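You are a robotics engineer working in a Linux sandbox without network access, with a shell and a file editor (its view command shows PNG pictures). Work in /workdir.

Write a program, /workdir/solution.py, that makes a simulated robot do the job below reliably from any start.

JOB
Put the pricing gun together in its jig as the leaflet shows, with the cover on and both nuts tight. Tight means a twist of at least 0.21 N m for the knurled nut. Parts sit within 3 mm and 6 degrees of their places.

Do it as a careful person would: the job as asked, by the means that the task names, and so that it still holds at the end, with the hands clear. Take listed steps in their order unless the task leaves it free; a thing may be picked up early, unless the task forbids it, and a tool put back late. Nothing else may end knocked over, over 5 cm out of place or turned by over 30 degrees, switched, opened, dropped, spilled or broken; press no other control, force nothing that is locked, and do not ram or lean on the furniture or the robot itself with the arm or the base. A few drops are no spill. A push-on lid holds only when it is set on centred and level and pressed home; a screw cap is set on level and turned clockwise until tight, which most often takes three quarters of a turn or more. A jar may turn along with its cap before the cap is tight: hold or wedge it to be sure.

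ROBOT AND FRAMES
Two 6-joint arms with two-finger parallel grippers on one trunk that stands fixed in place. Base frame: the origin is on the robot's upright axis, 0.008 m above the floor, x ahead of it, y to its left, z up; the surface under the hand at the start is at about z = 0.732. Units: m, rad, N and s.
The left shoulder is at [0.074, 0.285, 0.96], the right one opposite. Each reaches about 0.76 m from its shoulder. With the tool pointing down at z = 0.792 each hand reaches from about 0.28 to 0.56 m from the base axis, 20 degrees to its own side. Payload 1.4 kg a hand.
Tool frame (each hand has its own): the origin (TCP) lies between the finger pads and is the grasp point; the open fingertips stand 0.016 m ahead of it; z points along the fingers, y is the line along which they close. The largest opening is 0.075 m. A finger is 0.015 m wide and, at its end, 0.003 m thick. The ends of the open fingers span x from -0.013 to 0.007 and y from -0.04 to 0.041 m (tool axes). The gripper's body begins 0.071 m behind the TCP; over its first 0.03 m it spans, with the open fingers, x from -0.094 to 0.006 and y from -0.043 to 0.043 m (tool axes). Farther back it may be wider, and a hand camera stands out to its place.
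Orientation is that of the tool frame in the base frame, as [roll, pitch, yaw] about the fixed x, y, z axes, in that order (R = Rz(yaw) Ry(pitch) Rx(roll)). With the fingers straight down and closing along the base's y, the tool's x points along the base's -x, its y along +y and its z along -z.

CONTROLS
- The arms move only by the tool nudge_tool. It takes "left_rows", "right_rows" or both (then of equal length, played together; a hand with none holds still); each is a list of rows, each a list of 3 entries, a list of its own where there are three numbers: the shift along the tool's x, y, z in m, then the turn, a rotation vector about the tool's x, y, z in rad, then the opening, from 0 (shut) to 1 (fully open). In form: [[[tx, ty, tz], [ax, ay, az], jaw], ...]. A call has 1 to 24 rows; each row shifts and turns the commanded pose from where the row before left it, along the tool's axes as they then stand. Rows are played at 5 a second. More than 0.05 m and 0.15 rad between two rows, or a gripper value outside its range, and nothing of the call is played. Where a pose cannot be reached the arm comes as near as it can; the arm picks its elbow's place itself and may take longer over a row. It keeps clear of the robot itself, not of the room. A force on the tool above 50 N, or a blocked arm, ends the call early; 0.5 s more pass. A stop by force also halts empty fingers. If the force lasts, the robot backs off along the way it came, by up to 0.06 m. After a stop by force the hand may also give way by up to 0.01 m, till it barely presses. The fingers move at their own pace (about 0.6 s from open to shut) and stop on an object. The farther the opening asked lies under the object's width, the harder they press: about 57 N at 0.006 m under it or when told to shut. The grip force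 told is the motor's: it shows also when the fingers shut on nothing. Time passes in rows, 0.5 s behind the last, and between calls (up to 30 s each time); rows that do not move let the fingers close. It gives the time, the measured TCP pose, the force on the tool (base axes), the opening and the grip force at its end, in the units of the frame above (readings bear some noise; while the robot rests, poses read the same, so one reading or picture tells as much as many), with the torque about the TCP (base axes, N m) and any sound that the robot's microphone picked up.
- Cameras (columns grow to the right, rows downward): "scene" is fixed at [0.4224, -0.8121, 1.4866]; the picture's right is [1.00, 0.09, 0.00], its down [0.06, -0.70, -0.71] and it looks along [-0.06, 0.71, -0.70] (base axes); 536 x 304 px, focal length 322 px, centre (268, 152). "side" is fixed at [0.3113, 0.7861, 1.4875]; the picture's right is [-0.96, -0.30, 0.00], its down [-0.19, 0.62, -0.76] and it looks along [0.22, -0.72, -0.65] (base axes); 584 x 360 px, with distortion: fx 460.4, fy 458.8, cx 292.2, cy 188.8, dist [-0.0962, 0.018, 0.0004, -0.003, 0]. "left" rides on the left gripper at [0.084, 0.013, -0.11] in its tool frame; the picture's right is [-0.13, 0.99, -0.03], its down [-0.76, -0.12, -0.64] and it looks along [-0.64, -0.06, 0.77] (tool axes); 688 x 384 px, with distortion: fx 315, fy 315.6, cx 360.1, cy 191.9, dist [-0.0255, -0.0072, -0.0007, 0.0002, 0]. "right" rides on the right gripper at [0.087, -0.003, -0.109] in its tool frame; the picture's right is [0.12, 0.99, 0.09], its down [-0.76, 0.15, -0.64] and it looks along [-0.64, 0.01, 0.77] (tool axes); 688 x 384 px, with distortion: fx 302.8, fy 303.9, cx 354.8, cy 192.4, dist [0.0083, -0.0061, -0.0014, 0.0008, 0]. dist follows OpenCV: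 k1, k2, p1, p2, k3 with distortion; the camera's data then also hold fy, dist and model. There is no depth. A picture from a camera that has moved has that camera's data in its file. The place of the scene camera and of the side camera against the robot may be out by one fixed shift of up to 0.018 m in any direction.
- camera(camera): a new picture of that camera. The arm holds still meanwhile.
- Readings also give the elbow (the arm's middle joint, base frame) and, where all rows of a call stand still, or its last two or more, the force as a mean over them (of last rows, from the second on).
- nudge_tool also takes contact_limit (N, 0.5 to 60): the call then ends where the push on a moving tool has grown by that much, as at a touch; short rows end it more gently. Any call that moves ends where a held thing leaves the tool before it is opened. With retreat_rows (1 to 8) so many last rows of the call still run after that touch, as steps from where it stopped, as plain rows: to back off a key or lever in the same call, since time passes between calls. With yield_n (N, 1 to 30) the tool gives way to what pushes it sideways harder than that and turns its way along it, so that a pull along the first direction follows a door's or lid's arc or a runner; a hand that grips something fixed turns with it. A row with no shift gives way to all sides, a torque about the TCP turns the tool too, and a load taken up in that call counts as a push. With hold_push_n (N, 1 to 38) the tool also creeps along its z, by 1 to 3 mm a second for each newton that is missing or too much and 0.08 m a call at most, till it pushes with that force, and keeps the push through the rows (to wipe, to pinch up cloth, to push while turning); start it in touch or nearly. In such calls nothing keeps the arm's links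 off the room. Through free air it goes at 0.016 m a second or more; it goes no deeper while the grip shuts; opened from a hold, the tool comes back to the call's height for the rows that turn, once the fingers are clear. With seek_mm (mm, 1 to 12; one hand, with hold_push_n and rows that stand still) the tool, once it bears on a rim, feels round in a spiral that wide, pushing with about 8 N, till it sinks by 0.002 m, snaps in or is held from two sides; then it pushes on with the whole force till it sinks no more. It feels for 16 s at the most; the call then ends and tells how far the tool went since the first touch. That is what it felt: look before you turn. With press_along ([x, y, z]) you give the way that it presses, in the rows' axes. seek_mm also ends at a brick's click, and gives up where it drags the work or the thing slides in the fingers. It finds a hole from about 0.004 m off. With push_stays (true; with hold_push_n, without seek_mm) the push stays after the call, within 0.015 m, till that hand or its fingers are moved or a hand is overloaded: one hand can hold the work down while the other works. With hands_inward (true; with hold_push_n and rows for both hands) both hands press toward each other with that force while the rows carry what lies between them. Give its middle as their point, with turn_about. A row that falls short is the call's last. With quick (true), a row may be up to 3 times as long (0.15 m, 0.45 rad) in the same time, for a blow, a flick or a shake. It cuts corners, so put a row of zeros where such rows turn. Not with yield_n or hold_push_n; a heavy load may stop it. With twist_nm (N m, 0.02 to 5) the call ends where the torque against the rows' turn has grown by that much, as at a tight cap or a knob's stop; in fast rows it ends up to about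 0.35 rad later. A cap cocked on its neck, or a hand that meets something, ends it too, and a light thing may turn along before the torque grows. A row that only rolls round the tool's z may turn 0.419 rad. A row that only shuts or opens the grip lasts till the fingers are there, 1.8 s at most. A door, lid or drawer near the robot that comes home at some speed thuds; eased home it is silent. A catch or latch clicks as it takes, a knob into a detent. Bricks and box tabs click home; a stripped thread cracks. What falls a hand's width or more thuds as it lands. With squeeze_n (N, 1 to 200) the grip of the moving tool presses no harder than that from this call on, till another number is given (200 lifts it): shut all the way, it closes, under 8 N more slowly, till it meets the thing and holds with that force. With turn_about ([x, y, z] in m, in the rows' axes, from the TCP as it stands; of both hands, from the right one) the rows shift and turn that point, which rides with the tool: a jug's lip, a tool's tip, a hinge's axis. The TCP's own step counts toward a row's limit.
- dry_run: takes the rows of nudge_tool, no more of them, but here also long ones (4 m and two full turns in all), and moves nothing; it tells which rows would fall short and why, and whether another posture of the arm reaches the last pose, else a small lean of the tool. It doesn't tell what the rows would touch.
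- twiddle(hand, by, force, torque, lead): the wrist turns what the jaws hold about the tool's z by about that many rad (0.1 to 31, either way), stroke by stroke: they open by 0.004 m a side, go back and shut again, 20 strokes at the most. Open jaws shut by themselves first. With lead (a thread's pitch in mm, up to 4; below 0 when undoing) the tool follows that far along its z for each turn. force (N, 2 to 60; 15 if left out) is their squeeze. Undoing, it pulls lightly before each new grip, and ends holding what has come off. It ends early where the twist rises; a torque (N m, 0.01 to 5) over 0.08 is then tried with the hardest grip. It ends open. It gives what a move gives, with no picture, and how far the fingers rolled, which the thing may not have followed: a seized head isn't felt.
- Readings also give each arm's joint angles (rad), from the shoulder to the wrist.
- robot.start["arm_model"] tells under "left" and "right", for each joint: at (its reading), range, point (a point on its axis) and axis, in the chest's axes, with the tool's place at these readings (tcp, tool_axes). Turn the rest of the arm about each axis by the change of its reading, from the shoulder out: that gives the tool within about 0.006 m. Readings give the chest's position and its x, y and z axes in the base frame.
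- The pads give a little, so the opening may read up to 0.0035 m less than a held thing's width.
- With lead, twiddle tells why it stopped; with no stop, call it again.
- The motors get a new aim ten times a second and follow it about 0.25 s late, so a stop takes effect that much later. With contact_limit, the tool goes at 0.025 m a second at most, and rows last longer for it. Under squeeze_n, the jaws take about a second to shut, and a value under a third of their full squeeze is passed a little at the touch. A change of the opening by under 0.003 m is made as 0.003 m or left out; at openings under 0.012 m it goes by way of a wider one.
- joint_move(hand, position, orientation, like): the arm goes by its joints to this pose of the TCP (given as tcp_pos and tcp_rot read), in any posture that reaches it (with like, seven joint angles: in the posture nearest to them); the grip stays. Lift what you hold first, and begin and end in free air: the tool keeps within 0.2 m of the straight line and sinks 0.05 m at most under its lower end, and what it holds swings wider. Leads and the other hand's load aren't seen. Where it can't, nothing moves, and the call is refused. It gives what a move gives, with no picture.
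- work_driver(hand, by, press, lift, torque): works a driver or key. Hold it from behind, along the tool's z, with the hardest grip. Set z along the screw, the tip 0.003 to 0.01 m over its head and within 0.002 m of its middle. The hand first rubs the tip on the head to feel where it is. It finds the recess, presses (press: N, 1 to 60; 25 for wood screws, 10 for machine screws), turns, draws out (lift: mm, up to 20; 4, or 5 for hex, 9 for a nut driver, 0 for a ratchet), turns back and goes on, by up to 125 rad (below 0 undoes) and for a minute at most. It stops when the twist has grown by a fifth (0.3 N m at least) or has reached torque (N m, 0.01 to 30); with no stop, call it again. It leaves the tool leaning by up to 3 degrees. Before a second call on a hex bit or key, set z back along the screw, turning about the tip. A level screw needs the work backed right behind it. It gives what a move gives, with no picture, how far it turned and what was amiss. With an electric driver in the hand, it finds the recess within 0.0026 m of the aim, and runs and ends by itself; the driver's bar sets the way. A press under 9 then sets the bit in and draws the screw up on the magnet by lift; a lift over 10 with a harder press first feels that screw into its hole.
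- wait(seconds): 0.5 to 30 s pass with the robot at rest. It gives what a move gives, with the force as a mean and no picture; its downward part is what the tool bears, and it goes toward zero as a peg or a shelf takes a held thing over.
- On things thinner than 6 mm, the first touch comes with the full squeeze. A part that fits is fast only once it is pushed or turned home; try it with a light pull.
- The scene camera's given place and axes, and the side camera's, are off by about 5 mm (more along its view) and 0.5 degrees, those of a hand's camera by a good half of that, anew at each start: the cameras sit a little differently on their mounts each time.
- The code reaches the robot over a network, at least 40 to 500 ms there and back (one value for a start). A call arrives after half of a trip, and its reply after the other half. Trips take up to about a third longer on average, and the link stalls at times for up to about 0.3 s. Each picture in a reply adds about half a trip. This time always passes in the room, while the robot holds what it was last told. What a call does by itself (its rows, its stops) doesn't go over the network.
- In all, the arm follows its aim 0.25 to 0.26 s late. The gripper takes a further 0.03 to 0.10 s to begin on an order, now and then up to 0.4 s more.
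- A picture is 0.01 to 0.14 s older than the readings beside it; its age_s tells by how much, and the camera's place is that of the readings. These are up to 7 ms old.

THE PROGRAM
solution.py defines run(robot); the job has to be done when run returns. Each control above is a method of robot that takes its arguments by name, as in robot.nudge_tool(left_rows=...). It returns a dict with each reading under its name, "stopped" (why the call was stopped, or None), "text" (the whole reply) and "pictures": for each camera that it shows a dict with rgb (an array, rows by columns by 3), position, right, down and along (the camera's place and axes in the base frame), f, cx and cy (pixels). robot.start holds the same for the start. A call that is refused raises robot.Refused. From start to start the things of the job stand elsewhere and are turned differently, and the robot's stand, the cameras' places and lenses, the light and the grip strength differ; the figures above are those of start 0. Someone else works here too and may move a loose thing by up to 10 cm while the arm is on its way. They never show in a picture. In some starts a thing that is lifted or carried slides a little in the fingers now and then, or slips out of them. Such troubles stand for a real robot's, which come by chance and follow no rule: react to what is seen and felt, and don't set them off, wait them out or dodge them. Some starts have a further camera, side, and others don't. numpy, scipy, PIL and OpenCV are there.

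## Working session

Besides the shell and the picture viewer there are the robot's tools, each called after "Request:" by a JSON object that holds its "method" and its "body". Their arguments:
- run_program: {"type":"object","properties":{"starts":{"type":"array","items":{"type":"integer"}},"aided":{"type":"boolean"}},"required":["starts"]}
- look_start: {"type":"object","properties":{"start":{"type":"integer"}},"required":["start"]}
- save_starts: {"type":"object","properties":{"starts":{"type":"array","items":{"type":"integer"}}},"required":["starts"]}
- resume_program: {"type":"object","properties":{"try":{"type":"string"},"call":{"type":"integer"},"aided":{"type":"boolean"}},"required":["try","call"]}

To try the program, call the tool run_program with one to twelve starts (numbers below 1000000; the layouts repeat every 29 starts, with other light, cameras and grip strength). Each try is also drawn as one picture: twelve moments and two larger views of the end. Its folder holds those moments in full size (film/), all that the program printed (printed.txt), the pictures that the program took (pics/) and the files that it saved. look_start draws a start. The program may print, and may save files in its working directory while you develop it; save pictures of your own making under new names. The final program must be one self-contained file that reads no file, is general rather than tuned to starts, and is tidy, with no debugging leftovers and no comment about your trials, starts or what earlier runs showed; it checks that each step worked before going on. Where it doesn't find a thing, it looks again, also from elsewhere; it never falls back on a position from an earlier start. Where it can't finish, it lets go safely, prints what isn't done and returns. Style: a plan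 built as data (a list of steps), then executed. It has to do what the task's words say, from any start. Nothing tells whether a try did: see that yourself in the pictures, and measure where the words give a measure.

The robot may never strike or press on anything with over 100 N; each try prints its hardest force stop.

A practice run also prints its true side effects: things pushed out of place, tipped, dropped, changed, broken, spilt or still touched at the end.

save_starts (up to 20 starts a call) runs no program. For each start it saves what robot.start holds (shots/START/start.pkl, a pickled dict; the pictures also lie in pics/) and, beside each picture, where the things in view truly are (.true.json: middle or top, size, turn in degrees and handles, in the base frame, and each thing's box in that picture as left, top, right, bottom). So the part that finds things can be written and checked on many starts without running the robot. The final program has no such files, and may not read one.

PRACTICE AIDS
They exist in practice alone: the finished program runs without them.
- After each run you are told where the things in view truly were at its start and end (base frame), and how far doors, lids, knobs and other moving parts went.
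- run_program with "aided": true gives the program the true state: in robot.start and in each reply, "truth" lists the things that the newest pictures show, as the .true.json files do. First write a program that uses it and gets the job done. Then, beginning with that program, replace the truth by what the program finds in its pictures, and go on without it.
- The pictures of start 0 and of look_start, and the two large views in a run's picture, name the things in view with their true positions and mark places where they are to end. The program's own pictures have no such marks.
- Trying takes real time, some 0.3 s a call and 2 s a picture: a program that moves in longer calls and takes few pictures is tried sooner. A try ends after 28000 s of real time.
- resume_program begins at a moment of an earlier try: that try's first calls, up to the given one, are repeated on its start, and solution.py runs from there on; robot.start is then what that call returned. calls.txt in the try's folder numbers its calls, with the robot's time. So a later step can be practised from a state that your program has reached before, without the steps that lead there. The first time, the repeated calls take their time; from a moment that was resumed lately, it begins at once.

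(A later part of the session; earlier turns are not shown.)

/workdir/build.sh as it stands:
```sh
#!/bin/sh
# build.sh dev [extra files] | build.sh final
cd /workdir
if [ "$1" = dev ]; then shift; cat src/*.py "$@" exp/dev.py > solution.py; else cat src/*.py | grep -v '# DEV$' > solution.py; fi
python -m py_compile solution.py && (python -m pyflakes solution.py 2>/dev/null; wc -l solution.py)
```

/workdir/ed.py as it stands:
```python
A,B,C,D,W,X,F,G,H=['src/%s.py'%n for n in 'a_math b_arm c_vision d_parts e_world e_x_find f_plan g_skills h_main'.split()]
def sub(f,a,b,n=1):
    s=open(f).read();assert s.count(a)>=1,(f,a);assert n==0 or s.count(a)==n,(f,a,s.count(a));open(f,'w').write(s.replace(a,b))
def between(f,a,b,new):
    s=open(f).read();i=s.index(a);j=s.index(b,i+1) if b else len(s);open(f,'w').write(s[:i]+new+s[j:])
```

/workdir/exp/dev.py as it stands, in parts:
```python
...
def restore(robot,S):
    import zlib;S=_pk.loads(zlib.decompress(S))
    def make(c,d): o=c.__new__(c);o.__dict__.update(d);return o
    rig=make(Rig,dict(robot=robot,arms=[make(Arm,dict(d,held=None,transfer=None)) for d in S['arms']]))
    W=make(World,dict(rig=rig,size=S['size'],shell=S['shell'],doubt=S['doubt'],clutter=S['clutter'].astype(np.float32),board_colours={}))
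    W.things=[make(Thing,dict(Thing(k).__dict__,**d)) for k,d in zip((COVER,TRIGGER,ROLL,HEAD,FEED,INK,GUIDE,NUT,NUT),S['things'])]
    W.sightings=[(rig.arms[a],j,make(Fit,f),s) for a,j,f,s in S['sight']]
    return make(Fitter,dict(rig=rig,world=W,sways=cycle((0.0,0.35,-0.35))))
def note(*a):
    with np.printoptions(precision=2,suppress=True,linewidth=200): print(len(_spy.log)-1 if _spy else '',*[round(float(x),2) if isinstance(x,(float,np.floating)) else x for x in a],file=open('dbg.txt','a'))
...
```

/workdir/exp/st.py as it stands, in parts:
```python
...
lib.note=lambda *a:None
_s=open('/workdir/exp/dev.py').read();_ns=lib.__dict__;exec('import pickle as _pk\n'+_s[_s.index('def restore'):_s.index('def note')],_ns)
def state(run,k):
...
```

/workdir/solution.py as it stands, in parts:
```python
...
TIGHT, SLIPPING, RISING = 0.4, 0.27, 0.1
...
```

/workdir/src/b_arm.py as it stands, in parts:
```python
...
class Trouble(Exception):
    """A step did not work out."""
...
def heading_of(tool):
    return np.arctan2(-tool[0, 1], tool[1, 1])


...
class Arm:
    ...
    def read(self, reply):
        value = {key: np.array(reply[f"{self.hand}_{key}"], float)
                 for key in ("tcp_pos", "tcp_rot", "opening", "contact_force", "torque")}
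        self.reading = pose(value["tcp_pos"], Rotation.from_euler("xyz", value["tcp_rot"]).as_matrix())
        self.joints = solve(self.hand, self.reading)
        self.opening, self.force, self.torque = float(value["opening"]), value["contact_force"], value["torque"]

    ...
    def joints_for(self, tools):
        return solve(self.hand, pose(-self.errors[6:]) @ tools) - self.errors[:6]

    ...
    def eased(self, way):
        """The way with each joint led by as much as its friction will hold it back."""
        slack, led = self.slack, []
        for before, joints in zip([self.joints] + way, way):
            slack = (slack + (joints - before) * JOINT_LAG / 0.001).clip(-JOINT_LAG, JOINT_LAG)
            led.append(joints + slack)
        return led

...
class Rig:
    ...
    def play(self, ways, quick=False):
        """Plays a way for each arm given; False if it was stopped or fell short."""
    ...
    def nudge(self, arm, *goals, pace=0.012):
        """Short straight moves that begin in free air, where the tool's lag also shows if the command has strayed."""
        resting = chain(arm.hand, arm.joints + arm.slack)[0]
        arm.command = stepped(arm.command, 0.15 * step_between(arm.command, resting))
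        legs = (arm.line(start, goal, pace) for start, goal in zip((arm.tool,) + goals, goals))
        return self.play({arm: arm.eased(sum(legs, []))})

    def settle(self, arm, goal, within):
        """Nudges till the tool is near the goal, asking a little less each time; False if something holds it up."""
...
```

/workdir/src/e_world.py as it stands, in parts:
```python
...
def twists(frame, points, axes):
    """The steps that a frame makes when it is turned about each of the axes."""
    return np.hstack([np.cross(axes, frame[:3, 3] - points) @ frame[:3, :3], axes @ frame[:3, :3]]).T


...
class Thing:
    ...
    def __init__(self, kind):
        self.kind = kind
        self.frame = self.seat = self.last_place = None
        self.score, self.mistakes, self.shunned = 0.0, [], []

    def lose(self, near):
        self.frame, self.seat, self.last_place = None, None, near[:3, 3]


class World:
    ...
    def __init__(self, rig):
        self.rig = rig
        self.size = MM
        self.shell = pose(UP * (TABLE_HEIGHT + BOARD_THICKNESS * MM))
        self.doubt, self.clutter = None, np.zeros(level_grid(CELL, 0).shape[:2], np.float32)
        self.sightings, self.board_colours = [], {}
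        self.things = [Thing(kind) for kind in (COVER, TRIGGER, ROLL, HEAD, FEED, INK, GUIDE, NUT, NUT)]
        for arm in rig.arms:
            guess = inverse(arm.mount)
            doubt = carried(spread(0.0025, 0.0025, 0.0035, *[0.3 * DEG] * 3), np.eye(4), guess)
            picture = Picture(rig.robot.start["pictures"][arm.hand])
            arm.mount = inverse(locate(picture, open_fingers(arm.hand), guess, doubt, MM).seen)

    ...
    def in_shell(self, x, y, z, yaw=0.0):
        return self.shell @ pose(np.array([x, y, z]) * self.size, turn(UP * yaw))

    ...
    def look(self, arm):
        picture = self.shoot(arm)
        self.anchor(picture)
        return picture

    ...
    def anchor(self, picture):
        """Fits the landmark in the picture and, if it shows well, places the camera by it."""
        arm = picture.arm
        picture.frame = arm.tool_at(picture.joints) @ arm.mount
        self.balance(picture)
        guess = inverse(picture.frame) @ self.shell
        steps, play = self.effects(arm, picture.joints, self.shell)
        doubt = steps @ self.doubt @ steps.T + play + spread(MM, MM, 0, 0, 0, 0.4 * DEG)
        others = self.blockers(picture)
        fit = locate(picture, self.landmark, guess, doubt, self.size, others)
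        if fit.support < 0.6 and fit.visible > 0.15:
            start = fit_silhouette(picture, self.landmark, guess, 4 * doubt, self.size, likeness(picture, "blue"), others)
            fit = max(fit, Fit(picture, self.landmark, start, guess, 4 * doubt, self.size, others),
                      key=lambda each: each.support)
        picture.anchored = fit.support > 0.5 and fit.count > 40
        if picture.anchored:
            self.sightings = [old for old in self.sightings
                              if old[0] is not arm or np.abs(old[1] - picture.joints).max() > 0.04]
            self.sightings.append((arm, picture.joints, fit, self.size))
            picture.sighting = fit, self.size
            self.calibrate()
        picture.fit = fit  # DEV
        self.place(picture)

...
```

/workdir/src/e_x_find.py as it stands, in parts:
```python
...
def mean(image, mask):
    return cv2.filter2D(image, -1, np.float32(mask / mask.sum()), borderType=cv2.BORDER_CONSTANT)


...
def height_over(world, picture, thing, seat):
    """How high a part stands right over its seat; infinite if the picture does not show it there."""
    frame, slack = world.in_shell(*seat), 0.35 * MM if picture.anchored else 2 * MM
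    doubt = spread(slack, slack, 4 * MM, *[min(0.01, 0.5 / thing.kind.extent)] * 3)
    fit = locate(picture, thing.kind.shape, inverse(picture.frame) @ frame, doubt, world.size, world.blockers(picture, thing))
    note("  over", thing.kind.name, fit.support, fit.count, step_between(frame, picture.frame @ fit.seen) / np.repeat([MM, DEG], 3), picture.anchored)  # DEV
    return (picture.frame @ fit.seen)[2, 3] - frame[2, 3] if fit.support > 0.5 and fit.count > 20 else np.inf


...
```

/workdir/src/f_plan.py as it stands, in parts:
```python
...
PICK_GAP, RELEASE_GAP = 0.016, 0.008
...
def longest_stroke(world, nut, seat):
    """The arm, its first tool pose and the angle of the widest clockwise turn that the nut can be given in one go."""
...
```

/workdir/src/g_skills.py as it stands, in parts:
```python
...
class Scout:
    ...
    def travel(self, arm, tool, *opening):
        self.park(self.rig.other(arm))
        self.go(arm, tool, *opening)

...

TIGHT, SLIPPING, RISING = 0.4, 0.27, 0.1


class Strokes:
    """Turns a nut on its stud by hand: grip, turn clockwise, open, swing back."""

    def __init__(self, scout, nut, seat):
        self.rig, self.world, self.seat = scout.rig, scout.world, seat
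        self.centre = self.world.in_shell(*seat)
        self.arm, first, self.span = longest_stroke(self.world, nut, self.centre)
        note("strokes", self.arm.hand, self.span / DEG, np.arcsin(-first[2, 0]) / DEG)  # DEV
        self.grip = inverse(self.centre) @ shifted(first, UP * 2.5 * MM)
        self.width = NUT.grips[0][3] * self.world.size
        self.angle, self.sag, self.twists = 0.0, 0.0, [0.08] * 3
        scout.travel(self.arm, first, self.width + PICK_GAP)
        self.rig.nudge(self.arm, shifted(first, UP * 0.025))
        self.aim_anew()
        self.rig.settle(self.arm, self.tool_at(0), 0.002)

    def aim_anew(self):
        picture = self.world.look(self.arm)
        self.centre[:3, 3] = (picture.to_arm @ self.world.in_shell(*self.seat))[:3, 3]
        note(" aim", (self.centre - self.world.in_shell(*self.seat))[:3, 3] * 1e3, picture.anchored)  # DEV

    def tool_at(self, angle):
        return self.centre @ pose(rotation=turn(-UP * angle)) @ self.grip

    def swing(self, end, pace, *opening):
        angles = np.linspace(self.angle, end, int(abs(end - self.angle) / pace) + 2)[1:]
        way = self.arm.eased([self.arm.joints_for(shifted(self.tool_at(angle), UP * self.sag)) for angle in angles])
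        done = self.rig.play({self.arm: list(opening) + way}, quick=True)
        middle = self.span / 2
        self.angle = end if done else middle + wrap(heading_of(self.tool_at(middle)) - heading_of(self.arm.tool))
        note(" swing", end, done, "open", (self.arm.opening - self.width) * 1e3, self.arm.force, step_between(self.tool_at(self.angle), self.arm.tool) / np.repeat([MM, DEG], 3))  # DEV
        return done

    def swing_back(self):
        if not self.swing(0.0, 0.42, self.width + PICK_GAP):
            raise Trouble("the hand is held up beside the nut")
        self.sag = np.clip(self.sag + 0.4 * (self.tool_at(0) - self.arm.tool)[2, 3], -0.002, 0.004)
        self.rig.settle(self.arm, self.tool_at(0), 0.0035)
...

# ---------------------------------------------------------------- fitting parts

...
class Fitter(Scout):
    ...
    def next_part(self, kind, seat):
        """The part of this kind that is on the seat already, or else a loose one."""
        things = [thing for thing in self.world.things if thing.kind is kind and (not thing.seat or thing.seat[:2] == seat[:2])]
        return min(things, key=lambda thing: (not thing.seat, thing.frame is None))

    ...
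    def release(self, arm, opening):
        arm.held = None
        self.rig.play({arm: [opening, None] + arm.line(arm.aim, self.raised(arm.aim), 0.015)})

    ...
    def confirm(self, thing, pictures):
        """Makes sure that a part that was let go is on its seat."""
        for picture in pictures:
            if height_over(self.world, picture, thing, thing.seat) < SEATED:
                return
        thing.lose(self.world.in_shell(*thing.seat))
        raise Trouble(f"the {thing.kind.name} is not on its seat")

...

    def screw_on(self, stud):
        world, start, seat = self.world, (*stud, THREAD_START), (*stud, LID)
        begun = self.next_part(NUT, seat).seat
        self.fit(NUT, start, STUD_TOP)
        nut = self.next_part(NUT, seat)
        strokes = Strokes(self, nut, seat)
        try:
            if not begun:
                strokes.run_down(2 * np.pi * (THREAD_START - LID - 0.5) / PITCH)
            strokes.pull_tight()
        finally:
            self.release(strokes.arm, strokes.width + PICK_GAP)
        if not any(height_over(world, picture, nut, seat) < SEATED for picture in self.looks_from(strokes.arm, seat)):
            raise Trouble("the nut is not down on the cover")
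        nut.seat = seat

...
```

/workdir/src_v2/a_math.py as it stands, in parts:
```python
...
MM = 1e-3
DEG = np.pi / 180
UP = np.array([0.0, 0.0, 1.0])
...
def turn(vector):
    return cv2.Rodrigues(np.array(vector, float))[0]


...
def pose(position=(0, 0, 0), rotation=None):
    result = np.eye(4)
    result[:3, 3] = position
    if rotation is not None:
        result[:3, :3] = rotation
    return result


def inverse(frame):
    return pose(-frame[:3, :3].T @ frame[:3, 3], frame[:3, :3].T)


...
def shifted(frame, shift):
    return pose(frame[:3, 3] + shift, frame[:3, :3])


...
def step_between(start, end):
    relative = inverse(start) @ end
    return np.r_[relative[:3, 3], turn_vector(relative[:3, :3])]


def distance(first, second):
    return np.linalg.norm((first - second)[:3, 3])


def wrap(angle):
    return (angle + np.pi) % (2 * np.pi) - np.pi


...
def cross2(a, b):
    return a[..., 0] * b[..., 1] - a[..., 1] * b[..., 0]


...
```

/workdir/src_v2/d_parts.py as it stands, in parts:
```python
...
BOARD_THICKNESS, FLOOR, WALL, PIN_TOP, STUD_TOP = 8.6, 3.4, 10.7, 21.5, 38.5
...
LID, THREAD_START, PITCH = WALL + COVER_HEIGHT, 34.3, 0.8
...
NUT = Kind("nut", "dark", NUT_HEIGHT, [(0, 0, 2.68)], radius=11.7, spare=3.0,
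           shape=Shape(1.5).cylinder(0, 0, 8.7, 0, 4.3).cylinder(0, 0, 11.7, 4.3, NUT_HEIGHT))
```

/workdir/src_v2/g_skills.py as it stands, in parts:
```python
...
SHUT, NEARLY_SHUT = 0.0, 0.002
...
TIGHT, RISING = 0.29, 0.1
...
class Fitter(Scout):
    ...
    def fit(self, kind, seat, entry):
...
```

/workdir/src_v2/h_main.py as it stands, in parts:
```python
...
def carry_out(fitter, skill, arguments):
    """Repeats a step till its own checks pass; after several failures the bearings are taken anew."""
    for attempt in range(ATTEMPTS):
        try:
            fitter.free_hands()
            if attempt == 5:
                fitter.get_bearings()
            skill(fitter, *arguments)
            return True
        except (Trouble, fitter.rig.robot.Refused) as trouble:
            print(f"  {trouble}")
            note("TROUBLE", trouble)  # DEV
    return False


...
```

```bash
cd /workdir && for k in " aim" " sight" " hover" " over" " watch"; do echo "$k: $(cat runs/02[03]_*/dbg.txt | grep -E "^[0-9]+ +${k# } " | grep -c True) true, $(cat runs/02[03]_*/dbg.txt | grep -E "^[0-9]+ +${k# } " | grep -c False) false"; done; grep -E "^[0-9]+ +(aim|hover|over|watch) .*False" runs/02[03]_*/dbg.txt | cut -c1-140 | head -50; echo; cat runs/023_start{75,76,77,78,79,81,82,84,85}/dbg.txt | python3 -c "
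import sys,re,numpy as np
F=[];B=[];A=[];last=None
for l in sys.stdin:
    w=l.split()
    if len(w)>2 and w[1]=='strokes': last=None
    if len(w)>2 and w[1]=='swing':
        v=[np.array(x.split(),float) for x in re.findall(r'\[([^\]]*)\]',l)]
        (B if float(w[2])==0 else F).append([np.linalg.norm(v[0]),np.linalg.norm(v[1][:3])])
    if len(w)>2 and w[1]=='aim':
        v=np.array(re.findall(r'\[([^\]]*)\]',l)[0].split(),float)
        if last is not None: A.append(np.linalg.norm(v-last))
        last=v
for n,x in(('fwd',F),('back',B),('aimjump',A)): print(n,len(x),np.percentile(x,[50,90,99,100],axis=0).round(1).tolist())
"
```

```text
 aim: 261 true, 5 false
 sight: 368 true, 110 false
 hover: 552 true, 11 false
 over: 416 true, 7 false
 watch: 125 true, 4 false
runs/020_start69/dbg.txt:89  hover [ -0.56  -0.22 -56.75] [-0.05  0.42 -0.  ] False
runs/020_start69/dbg.txt:91  hover [ 0.25  0.04 -0.27] [ 0.25  0.3  -0.  ] False
runs/020_start72/dbg.txt:205   watch 0.9 0.44 [-0.94 -0.95 -1.82 -0.55 -0.53 -0.07] False
runs/020_start72/dbg.txt:205  hover [ 2.24 -0.    4.19] [ 0.77 -0.33 -0.1 ] False
runs/020_start72/dbg.txt:211   watch 0.82 0.44 [ 0.21  0.44 -1.57 -0.54 -0.53 -0.19] False
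runs/020_start72/dbg.txt:211   over cover 0.83 136.13 [ 0.12 -0.52  1.33 -0.16 -0.03  0.01] False
runs/020_start73/dbg.txt:266  hover [ 25.39 -16.08   1.48] [ 5.99 -4.51  1.98] False
runs/020_start73/dbg.txt:268  hover [ 20.11 -11.74   2.43] [ 4.83 -3.76  1.19] False
runs/020_start73/dbg.txt:270  hover [11.49 -8.59  4.95] [ 3.29 -1.89  0.75] False
runs/023_start77/dbg.txt:126  hover [ 2.01 -1.22  0.93] [ 0.23  0.08 -0.01] False
runs/023_start78/dbg.txt:174   watch 0.76 0.72 [ -7.9  -14.23  -4.24  -1.14  -0.12   0.49] False
runs/023_start78/dbg.txt:174   over cover 0.74 207.82 [ 2.23 -3.64 -1.82 -0.42  0.15  0.13] False
runs/023_start79/dbg.txt:107  hover [ 1.7  -0.51  0.73] [ 0.46 -0.18 -0.04] False
runs/023_start80/dbg.txt:60  hover [ 1.02 -0.44  0.42] [-0.01  0.42  0.  ] False
runs/023_start80/dbg.txt:92  hover [ 0.31 -1.8   0.45] [-0.2   0.86  0.01] False
runs/023_start80/dbg.txt:325  aim [ 0.  0. -0.] False
runs/023_start80/dbg.txt:330   over nut 0.83 94.22 [  1.81 -15.47  -4.59   0.1   -0.03   0.01] False
runs/023_start80/dbg.txt:333  aim [-0.  0.  0.] False
runs/023_start80/dbg.txt:339   over nut 0.83 93.02 [  0.06 -15.24  -5.02   0.34  -0.19  -0.01] False
runs/023_start80/dbg.txt:342  aim [-0.  0. -0.] False
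runs/023_start80/dbg.txt:348   over nut 0.84 94.83 [  1.68 -16.54  -4.32   0.37  -0.12  -0.01] False
runs/023_start80/dbg.txt:351  aim [0. 0. 0.] False
runs/023_start80/dbg.txt:360   over nut 0.77 86.0 [  1.05 -15.83  -5.07   0.2   -0.15  -0.  ] False
runs/023_start80/dbg.txt:363  aim [-0. -0. -0.] False
runs/023_start84/dbg.txt:135  hover [0.92 0.58 0.97] [-0.12 -0.3  -0.  ] False
runs/023_start85/dbg.txt:417   watch 0.88 0.61 [ 0.57 -2.63 -3.46 -0.32 -3.75 -0.39] False
runs/023_start85/dbg.txt:417   over cover 0.86 197.75 [ 1.69 -0.69  0.75  0.07 -0.05 -0.3 ] False

fwd 547 [[7.3, 2.1], [12.2, 3.7], [14.3, 8.0], [15.1, 11.9]]
back 246 [[9.3, 1.4], [12.3, 2.3], [13.7, 3.2], [14.3, 3.7]]
aimjump 101 [1.0, 1.8, 3.1, 3.4]
```

```bash
cd /workdir && python3 - <<'E'
import sys,re,glob,numpy as np
for f in sorted(glob.glob('runs/02[03]_*/dbg.txt')):
    if '023_start80' in f: continue
    L=open(f).read().split('\n')
    for i,l in enumerate(L):
        w=l.split()
        if len(w)>2 and w[1]=='swing':
            v=[np.array(x.split(),float) for x in re.findall(r'\[([^\]]*)\]',l)]
            if np.linalg.norm(v[1][:3])>5.5: print(f[5:16],l[:130],'|',L[i+1][:30])
E
cat exp/moves.py; ls runs/023_start78; tail -30 runs/023_start78/printed.txt
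```

```text
020_start73 357  swing 1.1 True open -0.82 [-8.4  4.5 -0.1] [ 1.43  4.8   2.53 -0.42  0.46 -0.53] | 357   twist 0.11 0.08
020_start73 413  swing 2.05 True open -0.92 [-2.7  1.1 -0.2] [ 5.93 -0.15  2.23 -0.04  0.77 -2.28] | 413   twist 0.29 0.18
020_start73 414  swing 2.2 True open -0.92 [-10.2   4.8   0.5] [ 5.84 -1.19  2.42  0.29  0.89 -1.39] | 414   twist 0.21 0.18
020_start73 415  swing 2.35 True open -0.92 [-2.   1.7  0. ] [ 5.11 -1.98  2.26  0.47  0.99 -1.31] | 415   twist 0.14 0.18
020_start73 416  swing 2.75 True open -0.92 [-8.3  2.9 -1.8] [ 4.55 -2.51  2.5   0.23  0.73 -2.23] | 416   twist 0.32 0.18
023_start76 212  swing 2.44 True open -0.23 [-10.6   2.8   0.1] [-2.68  5.36 -1.1  -1.34 -0.43  0.99] | 212   twist 0.15 0.08
023_start76 215  swing 2.44 True open -0.63 [-9.5  4.  -0.8] [-3.17  4.53 -2.74 -1.37 -0.5   0.64] | 215   twist 0.2 0.08
023_start76 217  swing 2.44 True open -0.53 [-5.6  2.7  0.6] [-2.12  5.84 -2.63 -1.29 -0.26  1.11] | 217   twist 0.17 0.11
023_start76 226  swing 2.44 True open -0.43 [-8.9  3.4 -1.2] [-4.48  5.94 -3.19 -1.31 -0.7   0.97] | 226   twist 0.16 0.15
023_start76 230  swing 2.44 True open -0.63 [-8.9  2.5  0.5] [-4.44  5.35 -2.75 -1.38 -0.54  1.09] | 230   twist 0.15 0.15
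023_start76 233  swing 2.44 True open -0.43 [-8.7  3.3 -0.2] [-3.1   6.64 -3.81 -1.39 -0.29  0.95] | 233   twist 0.16 0.15
023_start76 235  swing 2.44 True open -0.83 [ 0.1  0.1 -0.5] [-2.37  5.42 -5.4  -1.72 -0.08  0.43] | 235   twist 0.13 0.15
023_start76 237  swing 2.44 True open -0.63 [-9.2  4.   0.3] [-4.35  6.16 -6.08 -1.61  0.02  0.64] | 237   twist 0.19 0.15
023_start76 242  swing 2.44 True open -0.83 [-7.   3.1  0.7] [-1.17  6.2  -4.75 -1.42  0.43  0.72] | 242   twist 0.2 0.16
023_start76 244  swing 2.44 True open -0.83 [-8.3  5.6  0.7] [ 1.71  2.88 -4.79 -1.    0.67 -0.61] | 244   twist 0.3 0.16
023_start76 248  swing 0.15 True open -0.53 [ 7.6 -8.7  1.9] [-3.89  0.63 -4.72 -0.58 -0.94 -1.69] | 248   twist 0.73 0.16
023_start78 234  swing 3.14 False open -2.73 [-0.6  0.6 -1.1] [11.12  0.82 -4.29  0.1   1.72 -0.03] | 235  swing 0.0 True open 16.07
023_start78 289  swing 2.27 True open -0.23 [-6.3 -5.6 -0.1] [-5.62  0.9   0.9  -0.1  -0.22  0.22] | 289   twist 0.1 0.1
023_start78 307  swing 2.27 True open -0.33 [-7.8 -7.   0. ] [-6.19  0.14  2.78 -0.07 -0.95 -0.04] | 307   twist 0.1 0.1
023_start78 312  swing 0.3 True open -0.53 [11.5  2.4 -0.1] [-2.92  7.21  0.22 -1.67  0.1  -2.24] | 312   twist 0.48 0.1
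023_start78 313  swing 0.45 True open -0.53 [10.9  4.3  0.8] [-0.17  7.48 -0.69 -1.86  0.18 -2.24] | 313   twist 0.54 0.1
023_start82 263  swing 3.67 False open -2.93 [ 0.2 -0.6 -0.1] [10.66  0.35 -4.73 -0.14  2.08  0.03] | 264  swing 0.0 True open 16.07
import sys; sys.path.insert(0,'.')
from tl import *
L=load(sys.argv[1]);name=sys.argv[2] if len(sys.argv)>2 else '';seen={}
for k,e in enumerate(L):
    for t in e[2].get('truth') or []:
        if name not in t['name'] or 'centre' not in t: continue
        c=np.array(t['centre']);old=seen.setdefault(t['name'],[])
        if not any(np.linalg.norm(c-o)<0.004 for o in old[-(3 if 'nut' in t['name'] else 1):]): print(k,t['name'],t['centre'],t['yaw'],t.get('tilt'))
        seen[t['name']]=[o for o in old if np.linalg.norm(c-o)>=0.004]+[c]
calls.txt
dbg.txt
film
film.png
log.pkl
pics
printed.txt
solution.py
state0.pkl
state101.pkl
state120.pkl
state138.pkl
state155.pkl
state176.pkl
state244.pkl
state26.pkl
state315.pkl
state39.pkl
state59.pkl
state83.pkl
find the jig and the parts
lay the nuts ready
fit the print head
fit the ink roller
fit the feed wheel
fit the label roll
fit the guide roller
fit the trigger
put the cover on
screw on the nut at the head
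screw on the nut at the handle
take the hands clear
The pricing gun is together, with both nuts tight.
```

```bash
cd /workdir && grep -h TROUBLE runs/018_*/dbg.txt runs/02[03]_*/dbg.txt | cut -d' ' -f3- | sort | uniq -c | sort -rn; grep "is not where it was" runs/02[03]_*/dbg.txt | cut -c1-100
```

```text
     13 the cover is nowhere to be seen
     12 the nut is nowhere to be seen
      6 the trigger lies otherwise than it seemed
      5 the fingers lost the nut
      4 the guide roller lies otherwise than it seemed
      3 the trigger is not where it was
      3 the nut is not where it was
      3 the cover slipped out of the fingers
      2 the trigger is nowhere to be seen
      2 the ink roller is not where it was
      2 the feed wheel is not where it was
      2 the cover is not where it was
      1 the trigger slipped out of the fingers
      1 the trigger does not go on
      1 the nut lies otherwise than it seemed
      1 the nut is not on its seat
      1 the nut does not go on
      1 the label roll is not where it was
      1 the guide roller is not where it was
      1 the guide roller does not go on
      1 the fingers did not close on the nut
      1 the fingers did not close on the ink roller
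      1 the fingers did not close on the feed wheel
      1 the fingers did not close on the cover
      1 the cover lies otherwise than it seemed
      1 the cover does not go on
runs/020_start65/dbg.txt:145 TROUBLE the cover is not where it was
runs/020_start69/dbg.txt:28 TROUBLE the nut is not where it was
runs/020_start69/dbg.txt:421 TROUBLE the nut is not where it was
runs/020_start70/dbg.txt:125 TROUBLE the guide roller is not where it was
runs/020_start72/dbg.txt:47 TROUBLE the ink roller is not where it was
runs/023_start75/dbg.txt:77 TROUBLE the feed wheel is not where it was
runs/023_start76/dbg.txt:70 TROUBLE the feed wheel is not where it was
runs/023_start79/dbg.txt:114 TROUBLE the label roll is not where it was
runs/023_start79/dbg.txt:257 TROUBLE the nut is not where it was
runs/023_start80/dbg.txt:49 TROUBLE the ink roller is not where it was
runs/023_start85/dbg.txt:256 TROUBLE the cover is not where it was
```

```bash
cd /workdir && cp -r src src_v3 && python3 - <<'E'
from ed import *
between(G,'TIGHT, SLIPPING, RISING =','# ---------------------------------------------------------------- fitting parts','''TIGHT, SLIPPING, RISING = 0.4, 0.27, 0.1
FREE_RUN = 2 * np.pi * (THREAD_START - LID - 0.5) / PITCH


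class Strokes:
    """Turns a nut on its stud by hand: grip, turn clockwise, open, swing back."""

    def __init__(self, scout, nut, seat):
        self.scout, self.rig, self.world, self.nut, self.seat = scout, scout.rig, scout.world, nut, seat
        self.centre = self.world.in_shell(*seat)
        self.arm, first, self.span = longest_stroke(self.world, nut, self.centre)
        note("strokes", self.arm.hand, self.span / DEG, np.arcsin(-first[2, 0]) / DEG)  # DEV
        self.grip = inverse(self.centre) @ shifted(first, UP * 2.5 * MM)
        self.width = NUT.grips[0][3] * self.world.size
        self.angle, self.sag, self.torques, self.twists = 0.0, 0.0, [0.08] * 3, [RISING]

    def approach(self):
        self.scout.travel(self.arm, self.tool_at(0), self.width + PICK_GAP)
        self.rig.nudge(self.arm, shifted(self.tool_at(0), UP * 0.023))
        self.aim_anew(1.0)
        if not self.rig.settle(self.arm, self.tool_at(0), 0.002):
            raise Trouble("the fingers do not get round the nut")

    def aim_anew(self, share):
        picture = self.world.look(self.arm)
        if not picture.anchored:
            raise Trouble("the gun is not where it was")
        self.centre[:3, 3] += share * (picture.to_arm @ self.world.in_shell(*self.seat) - self.centre)[:3, 3]
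        note(" aim", (self.centre - self.world.in_shell(*self.seat))[:3, 3] * 1e3, picture.anchored)  # DEV

    def tool_at(self, angle):
        return self.centre @ pose(rotation=turn(-UP * angle)) @ self.grip

    def swing(self, end, pace, *opening):
        angles = np.linspace(self.angle, end, int(abs(end - self.angle) / pace) + 2)[1:]
        way = self.arm.eased([self.arm.joints_for(shifted(self.tool_at(angle), UP * self.sag)) for angle in angles])
        done = self.rig.play({self.arm: list(opening) + way}, quick=True)
        middle = self.span / 2
        self.angle = end if done else middle + wrap(heading_of(self.tool_at(middle)) - heading_of(self.arm.tool))
        note(" swing", end, done, "open", (self.arm.opening - self.width) * 1e3, self.arm.force, step_between(self.tool_at(self.angle), self.arm.tool) / np.repeat([MM, DEG], 3))  # DEV
        return done

    def swing_back(self):
        start = self.tool_at(0)
        if not self.swing(0.0, 0.42, self.width + PICK_GAP) or distance(start, self.arm.tool) > 0.007:
            raise Trouble("the hand is held up beside the nut")
        self.sag = np.clip(self.sag + 0.4 * (start - self.arm.tool)[2, 3], -0.002, 0.004)
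        self.rig.settle(self.arm, start, 0.0035)

    def twist(self):
        """The torque with which the nut resists, beyond what the joints' friction takes in every turn."""
        self.torques.append(self.arm.torque[2] + cross2((self.arm.tool - self.centre)[:3, 3], self.arm.force))
        note("  twist", self.torques[-1], np.median(self.torques))  # DEV
        return self.torques[-1] - np.clip(np.median(self.torques), 0.05, 0.13)

    @property
    def tight(self):
        """The twist is well above what is asked, or has stayed above it while the pads slipped round the nut."""
        return np.mean(self.twists[-2:]) > TIGHT or sum(self.twists[-25:]) > 25 * SLIPPING

    def spin(self):
        """A quick stroke with a light grip, which slips when the nut comes down on the cover; tells if it ran free."""
        self.twists = [RISING]
        turned = self.swing(self.span, 0.25, self.width - 0.0025)
        return turned and self.twist() < RISING + 0.06 and self.arm.opening > self.width - 0.0024

    def pull(self):
        """A stroke in short turns with the full grip, which ends early if the nut is tight; tells if it ran free."""
        self.rig.play({self.arm: [SHUT]})
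        while self.angle < self.span - 0.1 and not self.tight:
            step = 0.4 if max(self.twists[-2:]) < RISING else 0.15
            if not self.swing(min(self.angle + step, self.span), 0.21) or abs(self.arm.opening - self.width) > 0.004:
                raise Trouble("the fingers lost the nut")
            self.twists.append(self.twist())
        return np.mean(self.twists[-3:]) < RISING

    def tighten(self):
        free = True
        for count in range(int(2.5 * FREE_RUN / self.span)):
            spinning = free and self.nut.turned + self.span < FREE_RUN
            free = self.spin() if spinning else self.pull()
            self.nut.turned += self.angle
            if self.tight:
                note("TIGHT", np.array(self.twists[-8:]), self.nut.turned)  # DEV
                return
            self.swing_back()
            if not (free and spinning) or count % 4 == 0:
                self.aim_anew(0.6)
        raise Trouble("the nut does not get tight")


''')
between(G,'    def screw_on(self, stud):','        if not any(height_over(world, picture, nut, seat)','''    def screw_on(self, stud):
        world, seat = self.world, (*stud, LID)
        self.fit(NUT, (*stud, THREAD_START), STUD_TOP)
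        nut = self.next_part(NUT, seat)
        strokes = Strokes(self, nut, seat)
        try:
            strokes.approach()
            strokes.tighten()
        finally:
            self.release(strokes.arm, strokes.width + PICK_GAP)
''')
sub(W,'''        self.score, self.mistakes, self.shunned = 0.0, [], []''','''        self.score, self.turned, self.mistakes, self.shunned = 0.0, 0.0, [], []''')
sub(W,'''        self.sightings, self.board_colours = [], {}''','''        self.sightings, self.misses, self.board_colours = [], 0, {}''')
sub(W,'''        picture.anchored = fit.support > 0.5 and fit.count > 40
''','''        picture.anchored = fit.support > 0.5 and fit.count > 40
        self.misses = 0 if picture.anchored else self.misses + (fit.visible > 0.3)
        if not picture.anchored and fit.visible > 0.3: note("  MISS", fit.support, fit.visible, fit.count)  # DEV
''')
sub(H,'''            if attempt == 5:''','''            if attempt == 5 or fitter.world.misses > 1:''')
sub(H,'''after several failures the bearings are taken anew."""''','''the bearings are taken anew if the gun has moved or it keeps failing."""''')
sub('exp/dev.py',"board_colours={})","board_colours={},misses=0)")
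E
cat exp/st.py; cat exp/ev.py; cat lib.py | head -40; sed -n 1,200p tl.py | grep -E "^def|^class"
```

```text
"""helpers: world state at a checkpoint of a run, then pictures"""
import sys,glob,re; sys.path.insert(0,'/workdir')
import lib
from lib import *
from exp.ev import shot
lib.note=lambda *a:None
_s=open('/workdir/exp/dev.py').read();_ns=lib.__dict__;exec('import pickle as _pk\n'+_s[_s.index('def restore'):_s.index('def note')],_ns)
def state(run,k):
    r=Replay(run);ks=sorted(int(re.findall(r'state(\d+)',f)[0]) for f in glob.glob(f'runs/{run}/state*.pkl'));k0=max(x for x in ks if x<=k)
    f=_ns['restore'](r,open(f'runs/{run}/state{k0}.pkl','rb').read())
    for a in f.rig.arms: a.bracket=Arm(a.hand,r.start).bracket
    return r,f,f.world,k0
def cams(r,a,b): return [k for k in range(a,min(b+1,len(r.L))) if r.L[k][0]=='camera']
"""ev.py RUN...: survey detection and sight accuracy against truth."""
import sys,re; sys.path.insert(0,'.')
import lib
from lib import *
lib.note=lambda *a:None
def setup(run):
    r=Replay(run);f=Fitter(r);return r,f,f.world
def shot(r,f,k):
    j=max(i for i in range(k+1) if 'left_tcp_pos' in r.L[i][2])
    for a in f.rig.arms: a.read(r.L[j][2])
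    a=f.rig.arms[r.L[k][1]['camera']=='right'];a.has_rested(Picture(dict(r.L[k][2]['pictures'][a.hand],rgb=np.zeros((4,4,3)))))
    r.k=k-1;return f.world.shoot(a)
def bearings(r,f):
    W=f.world;ks=[k for k,e in enumerate(r.L) if e[0]=='camera'];P=[shot(r,f,k) for k in ks[:8]]
    f.find_shell(P)
    for p in P: W.anchor(p)
    for k in ks[8:14]: W.anchor(shot(r,f,k))
    return P
def mid(W,kind,fr): return apply(fr,UP*kind.height*W.size/2)
def true_at(W,r,k):
    sh=[t for t in all_truth(r.L[:27]) if t['name']=='pricing gun shell']
    return true_things(W,sh+[t for t in (all_truth(r.L[:27]) if k is None else r.L[k][2]['truth']) if t['name']!='pricing gun shell'])
def err(W,kind,fr,T):
    c=[(np.linalg.norm(mid(W,kind,fr)-mid(W,kind,g)),g,t) for kk,g,t in T if kk is kind];d,g,t=min(c,key=lambda x:x[0])
    return (mid(W,kind,fr)-mid(W,kind,g))*1e3,lean_of(fr)/DEG-t['tilt'],0 if kind.round else wrap(yaw_of(fr)-yaw_of(g))/DEG,t['tilt']
if __name__=='__main__':
  rnd=np.random.default_rng(0)
  for run in sys.argv[1:]:
    r,f,W=setup(run);P=bearings(r,f);f.take_stock(P);T=true_at(W,r,None);out=[]
    for t in W.things:
        if t.frame is None: out.append('MISSING '+t.kind.name);continue
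        e,l,y,tt=err(W,t.kind,t.frame,T)
        if np.linalg.norm(e)>8 or abs(l)>4 or abs(y)>6 or tt>3: out.append('%s %.2f %s lean %+.0f/%d yaw %.0f'%(t.kind.name,t.score,e.round(),l,tt,y))
    print(run,out,flush=True);n=0
    for line in open(f'runs/{run}/dbg.txt'):
        m=re.match(r'(\d+)  sight ([a-z ]+) ',line)
        if not m: continue
        k=int(m[1]);T=true_at(W,r,k);kind=[t.kind for t in W.things if t.kind.name==m[2]][0]
        W.things=[Thing(kk) for kk,g,t in T]
        for t,(kk,g,_) in zip(W.things,T):
            t.frame=g
            if kk is COVER and distance(g,W.in_shell(0,0,WALL))<0.012: t.seat=(0,0,WALL,0)
        p=shot(r,f,k);W.anchor(p);c=[t for t in W.things if t.kind is kind]
        if not c: continue
        th=min(c,key=lambda t:np.linalg.norm(p.pixels(t.frame[:3,3])-[350,130]));s,fr=inspect(W,p,th,shifted(th.frame,rnd.normal(size=3)*[.002,.002,0]));e,l,y,tt=err(W,kind,fr,T);n+=1
        if np.linalg.norm(e)>5 or abs(l)>3 or abs(y)>4 or s<0.5 or tt>3: print('   ',k,kind.name,'%.2f'%s,e.round(1),'lean %+.0f/%d yaw %.0f'%(l,tt,y),p.anchored,flush=True)
    print('    sights',n)
import glob as _g
for _f in sorted(_g.glob('/workdir/src/*.py')): exec(compile(open(_f).read(),_f,'exec'))
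from tl import *
np.set_printoptions(precision=3,suppress=True,linewidth=170)
def draw(pic,items,size,k=2,box=None,im=None):
    if im is None:
        im=np.ascontiguousarray(pic.rgb[...,::-1])
    x0,y0,w,h=box or (0,0,pic.width,pic.height)
    im=cv2.warpAffine(im,np.array([[k,0,-x0*k],[0,k,-y0*k]],float),(int(w*k),int(h*k)),flags=cv2.INTER_CUBIC)
    for n,(sh,seen) in enumerate(items):
        o=Outline(pic,sh,seen,size)
        if len(o.points)==0: continue
        for u in (o.place(seen)[0]-[x0,y0])*k: cv2.circle(im,(int(u[0]*8),int(u[1]*8)),6,[(0,255,255),(0,255,0),(255,0,255)][n%3],-1,cv2.LINE_AA,3)
    return im
KINDS={'print head':HEAD,'ink roller':INK,'feed wheel':FEED,'price label roll':ROLL,'guide roller':GUIDE,'trigger lever':TRIGGER,'pricing gun cover':COVER,'knurled nut':NUT}
def true_things(W,T):
    sh=[t for t in T if t['name']=='pricing gun shell'][0]
    S=pose([*sh['centre'][:2],sh['foot_top_z'][0]],turn(UP*sh['yaw']*DEG));C=W.shell@inverse(S)
    return [(KINDS[t['name']],C@pose(np.array(t['centre'])-UP*KINDS[t['name']].height*W.size/2,turn(UP*t['yaw']*DEG)),t) for t in T if t['name'] in KINDS]
def all_truth(L):
    out={}
    for e in L:
        for t in e[2].get('truth') or []: out[(t['name'],tuple(np.round(t.get('centre',[0]),2)) if 'nut' in t['name'] else 0)]=t
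    return list(out.values())
def note(*a): print(*a)
def truth(s):
def start(s): return pickle.load(open(f'shots/{s}/start.pkl','rb'))
def sheet(ims,cols,path,scale=1):
def pics(run):
def bgr(p): return np.ascontiguousarray(p['rgb'][...,::-1])
def lab(im,t): cv2.putText(im,str(t),(3,16),0,0.6,(0,255,255),1,cv2.LINE_AA); return im
def crop(im,cx,cy,w,h,k):
def load(run):
def withrgb(o): return dict(o,pictures={c:dict(p,rgb=cv2.imread(p['file'])[...,::-1].copy()) for c,p in o['pictures'].items()})
class Done(Exception): pass
class Replay:
def film(run,ks,cols=3,scale=0.75,path='v/a.png'):
def zoom(run,ks,cols=4,c=(350,215),w=150,h=130,k=2.4,path='v/a.png',gamma=1):
```

```bash
cd /workdir && export OMP_NUM_THREADS=1 && python3 - <<'E'
from ed import *
sub(G,'''        thing.lose(self.world.in_shell(*thing.seat))
        raise''','''        if self.world.misses < 2:
            thing.lose(self.world.in_shell(*thing.seat))
        raise''')
sub(X,'''    return (picture.frame @ fit.seen)[2, 3] - frame[2, 3] if fit.support > 0.5 and fit.count > 20 else np.inf''',
'''    x, y, height = (picture.frame @ fit.seen - frame)[:3, 3]
    return height if fit.support > 0.5 and fit.count > 20 and np.hypot(x, y) < 0.002 + 2 * slack else np.inf''')
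E
./build.sh dev; nproc; free -g | head -2; ls runs | grep -E "^02[03]_" | grep -v start83 | timeout 560 xargs -P 4 -n 1 python exp/ev.py 2>&1 | grep -v sights | cut -c1-260
```

```text
1887 solution.py
1
               total        used        free      shared  buff/cache   available
Mem:               3           0           3           0           0           3
020_start66 []
020_start68 []
020_start65 ['cover 0.94 [-13.  30.  -1.] lean +0/0 yaw 0', 'trigger 0.66 [-8. 14. -0.] lean +0/0 yaw 0']
    76 ink roller 0.80 [ 3.6 -4.8 -1.8] lean +0/0 yaw 0 False
020_start67 []
    103 guide roller 0.47 [-1.1  0.6  0.2] lean +0/0 yaw 0 True
    93 feed wheel 0.44 [ 0.3 -0.6 -1.8] lean +0/0 yaw 0 True
    128 guide roller 0.40 [-2.  -2.7 -0.1] lean +0/0 yaw 0 True
    165 nut 0.89 [ 1.2 -5.8 -0.4] lean +0/0 yaw 0 False
    167 nut 0.80 [ 0.9 -5.4 -0.9] lean +0/0 yaw 0 False
    258 nut 0.40 [-2.   1.9 -0.4] lean +0/0 yaw 0 True
    235 nut 0.48 [-2.2  2.  -0.6] lean +0/0 yaw 0 False
020_start70 []
    28 nut 0.57 [ 5.3 -3.3  2.9] lean +0/0 yaw 0 False
    30 nut 0.42 [ 5.  -4.7  1. ] lean +0/0 yaw 0 False
020_start72 ['feed wheel 0.74 [-2. -1.  0.] lean -1/30 yaw 0']
020_start69 ['cover 0.82 [  7.   6. -12.] lean +3/0 yaw -1']
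    98 label roll 0.50 [ 0.8 -5.4  3.9] lean +0/0 yaw 0 False
020_start71 ['trigger 0.85 [-3.  1.  7.] lean +6/0 yaw -0']
    68 feed wheel 0.76 [-1.4 -2.  -0. ] lean +1/30 yaw 0 True
    70 feed wheel 0.62 [-2.6 -2.1  0.4] lean +1/30 yaw 0 True
    102 label roll 0.57 [-4.4 -3.4  0.8] lean +0/0 yaw 0 False
    129 guide roller 0.53 [ 7.9 -1.5 -1. ] lean +0/0 yaw 0 False
    217 nut 0.91 [-2.8 -3.7 -2.8] lean +0/0 yaw 0 False
    323 nut 0.49 [-1.1 -2.4 -3.7] lean +0/0 yaw 0 False
    130 guide roller 0.53 [ 3.9 -5.1  0.9] lean +0/0 yaw 0 False
    132 guide roller 0.42 [ 2.8 -3.4  1.4] lean +0/0 yaw 0 False
    150 trigger 0.87 [-4.5  1.7 -2.3] lean +0/0 yaw 1 False
    105 guide roller 0.40 [-2.  -1.7  0.5] lean +0/0 yaw 0 True
    421 nut 0.00 [-2.6 -1.3  0. ] lean +0/0 yaw 0 False
    254 nut 0.46 [ 0.9 -3.7 -3.2] lean +0/0 yaw 0 False
020_start73 ['trigger 1.00 [-5.  6. -1.] lean +0/0 yaw 0']
    30 nut 0.47 [ 0.4 -2.3 -0.6] lean +0/0 yaw 0 True
    171 cover 1.00 [-4.9  2.   0.4] lean +0/0 yaw 0 True
    278 cover 1.00 [-1.4  7.2 -1.7] lean +0/0 yaw 0 False
020_start74 ['MISSING print head', 'nut 0.76 [-1. -2.  3.] lean -1/21 yaw 0']
023_start76 []
    292 cover 1.00 [-0.3  5.2  0.6] lean +0/0 yaw 1 False
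    42 nut 0.69 [-0.5 -1.9  1.6] lean +1/21 yaw 0 True
    31 print head 0.96 [-4.3  4.5 -1.3] lean +0/0 yaw 0 False
    321 nut 0.48 [-0.6  0.2 -1.9] lean +0/0 yaw 0 True
    44 nut 0.49 [-1.6 -2.7  3. ] lean -2/21 yaw 0 True
    56 print head 0.88 [-0.2  1.5 -0.8] lean +1/15 yaw -0 True
023_start75 ['MISSING nut']
    70 feed wheel 0.61 [ 1.9 -5.8  1.2] lean +0/0 yaw 0 True
    86 feed wheel 0.79 [ 0.5 -6.9  0.9] lean +0/0 yaw 0 False
    58 print head 0.87 [-0.3  1.6 -0.9] lean +1/15 yaw -0 True
    88 feed wheel 0.46 [ 1.  -6.6  0.5] lean +0/0 yaw 0 False
    103 label roll 0.77 [ 0.7 -4.1  3. ] lean +0/0 yaw 0 False
    102 ink roller 0.92 [ -0.9 -11.7  -1.4] lean +0/0 yaw 0 False
    104 ink roller 0.83 [-0.2 -7.3  0.5] lean +0/0 yaw 0 False
    123 feed wheel 0.43 [ 1.7 -1.9 -0.9] lean +0/0 yaw 0 True
    253 nut 0.74 [-1.2 -5.1  0.4] lean +0/0 yaw 0 False
    155 guide roller 0.40 [-2.   0.9 -0.3] lean +0/0 yaw 0 True
    255 nut 0.35 [-3.5 -4.1  1.6] lean +0/0 yaw 0 False
023_start77 ['MISSING print head']
023_start78 ['MISSING print head']
    30 nut 0.48 [-1.5 -1.1 -1.5] lean +0/0 yaw 0 True
    117 guide roller 0.48 [-2.9  0.2 -0.2] lean +0/0 yaw 0 True
    133 guide roller 0.45 [-2.3  0.5 -0.1] lean +0/0 yaw 0 True
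023_start79 ['label roll 0.82 [-3. -3. -1.] lean -1/13 yaw 0']
    125 guide roller 0.40 [-2.2 -0.5 -0.4] lean +0/0 yaw 0 True
    47 ink roller 0.99 [ 2.7 -5.7 -0.3] lean +0/0 yaw 0 False
    68 feed wheel 0.50 [-1.2 -1.8 -2. ] lean +0/0 yaw 0 True
023_start80 ['trigger 0.61 [-18.  -3.  16.] lean +5/0 yaw 180']
    98 label roll 0.71 [ 0.9 -1.2  0.3] lean -0/13 yaw 0 True
    100 label roll 0.50 [ 1.4 -1.   0.6] lean -0/13 yaw 0 True
    53 ink roller 0.62 [ 3.7 -3.1 -1.7] lean +0/0 yaw 0 False
    114 label roll 0.00 [1.  0.6 0.1] lean +0/0 yaw 0 True
    150 guide roller 0.38 [ 0.9 -1.7  0.3] lean +0/0 yaw 0 True
    164 guide roller 0.40 [-1.3 -1.7 -0.1] lean +0/0 yaw 0 True
    179 trigger 0.85 [-3.2  3.   6.2] lean +4/0 yaw -0 True
    257 nut 0.23 [-5.6 -5.7 -1.1] lean +0/0 yaw 0 False
    275 nut 0.41 [ 2.5  0.9 -0. ] lean +0/0 yaw 0 True
    275 nut 0.86 [ 5.1 -1.1 -0.8] lean +0/0 yaw 0 True
    277 nut 0.71 [ 4.9 -0.6 -0.8] lean +0/0 yaw 0 True
    440 nut 0.66 [ 2.2  4.  -3.4] lean +0/0 yaw 0 False
023_start82 ['label roll 0.82 [ 1.  0. -0.] lean -1/17 yaw 0']
    68 feed wheel 0.50 [ 0.3 -0.3 -1.5] lean +0/0 yaw 0 True
    83 label roll 0.83 [ 2.6 -2.3 -0.4] lean -1/17 yaw 0 False
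023_start81 ['label roll 0.78 [ 2. -2. -0.] lean -0/18 yaw 0']
    85 label roll 0.82 [ 1.7 -2.  -0.2] lean -1/17 yaw 0 False
    77 feed wheel 0.47 [ 2.3 -2.6  0.9] lean +0/0 yaw 0 True
    117 guide roller 0.49 [-2.2  0.5 -0.6] lean +0/0 yaw 0 True
    92 label roll 0.82 [ 3.8 -4.3 -0.1] lean -0/18 yaw 0 False
    148 guide roller 0.38 [-0.4  0.8 -1.2] lean +0/0 yaw 0 True
    94 label roll 0.63 [ 2.5 -4.8  0.2] lean +0/18 yaw 0 False
    178 trigger 0.88 [ 2.3  1.1 -2.6] lean +3/0 yaw 0 True
    221 nut 0.34 [ 0.6 -0.8 -0.6] lean +0/0 yaw 0 True
    159 trigger 0.78 [ 1.8 -1.1 -2. ] lean +5/0 yaw -0 True
    258 nut 0.49 [ 0.3 -4.8 -2.9] lean +0/0 yaw 0 False
023_start84 ['feed wheel 0.73 [ 2.  1. -0.] lean -0/18 yaw 0']
    42 print head 0.98 [-5.7 -1.5  2.4] lean +0/0 yaw 1 True
    94 feed wheel 0.72 [ 1.2  3.4 -0.1] lean -0/18 yaw 0 False
    96 feed wheel 0.53 [ 0.4  1.7 -0.1] lean -0/18 yaw 0 False
023_start85 ['MISSING print head']
    30 nut 0.48 [ 1.9 -2.3 -1.1] lean +0/0 yaw 0 True
    42 print head 0.87 [-0.5  1.8 -1.1] lean +0/12 yaw 1 True
    283 nut 0.91 [ 4.7  2.9 -1.1] lean +0/0 yaw 0 True
    44 print head 0.86 [-1.3  2.  -0.5] lean +0/12 yaw 1 True
    285 nut 0.75 [ 5.7  2.6 -1.3] lean +0/0 yaw 0 True
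    146 trigger 0.76 [-3.7  0.8 -4. ] lean +0/0 yaw -0 False
    148 trigger 0.84 [-4.9  1.  -2.8] lean +0/0 yaw -0 False
    256 cover 0.71 [-1.   0.4  0.1] lean -1/14 yaw -0 True
    381 cover 0.76 [-1.2  0.3  0.5] lean -1/14 yaw -0 True
    383 cover 0.69 [-0.7  0.3  0.1] lean -1/14 yaw -0 True
    504 nut 0.38 [ 1.8  1.5 -0.9] lean +0/0 yaw 0 True
023_start86 ['MISSING cover']
```

```bash
cd /workdir && grep -H "find print head" runs/020_start74/dbg.txt runs/023_start{77,78,85}/dbg.txt | cut -c1-170; grep -H "find nut" runs/023_start75/dbg.txt | cut -c1-170;  grep -H "find trigger" runs/023_start80/dbg.txt | cut -c1-170
```

```text
runs/020_start74/dbg.txt:26 find print head [0.36, 0.33, 0.28] (array([353.73, 372.08, 745.33]), -3, 15)
runs/020_start74/dbg.txt:39 find print head [0.91, 0.0] (array([535.09, 198.79, 736.4 ]), -155, 14)
runs/023_start77/dbg.txt:26 find print head [0.94, 0.33, 0.0] (array([570.96, 301.86, 736.26]), 167, 0)
runs/023_start78/dbg.txt:26 find print head [0.95, 0.0] (array([579.65, 277.51, 738.25]), 19, 0)
runs/023_start85/dbg.txt:26 find print head [0.87, 0.49, 0.33] (array([604.91, 278.42, 740.28]), 136, 13)
runs/023_start75/dbg.txt:26 find nut [0.91, 0.0] (array([291.38, -11.77, 738.61]), 0, 0)
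runs/023_start75/dbg.txt:26 find nut [0.31, 0.28, 0.27] (array([208.  , 562.92, 729.44]), 0, 0)
runs/023_start75/dbg.txt:39 find nut [0.92, 0.26, 0.0] (array([ 289.4 , -283.84,  729.96]), 0, 0)
runs/023_start80/dbg.txt:26 find trigger [0.56, 0.51, 0.35] (array([550.43, 410.94, 737.99]), 152, 0)
```

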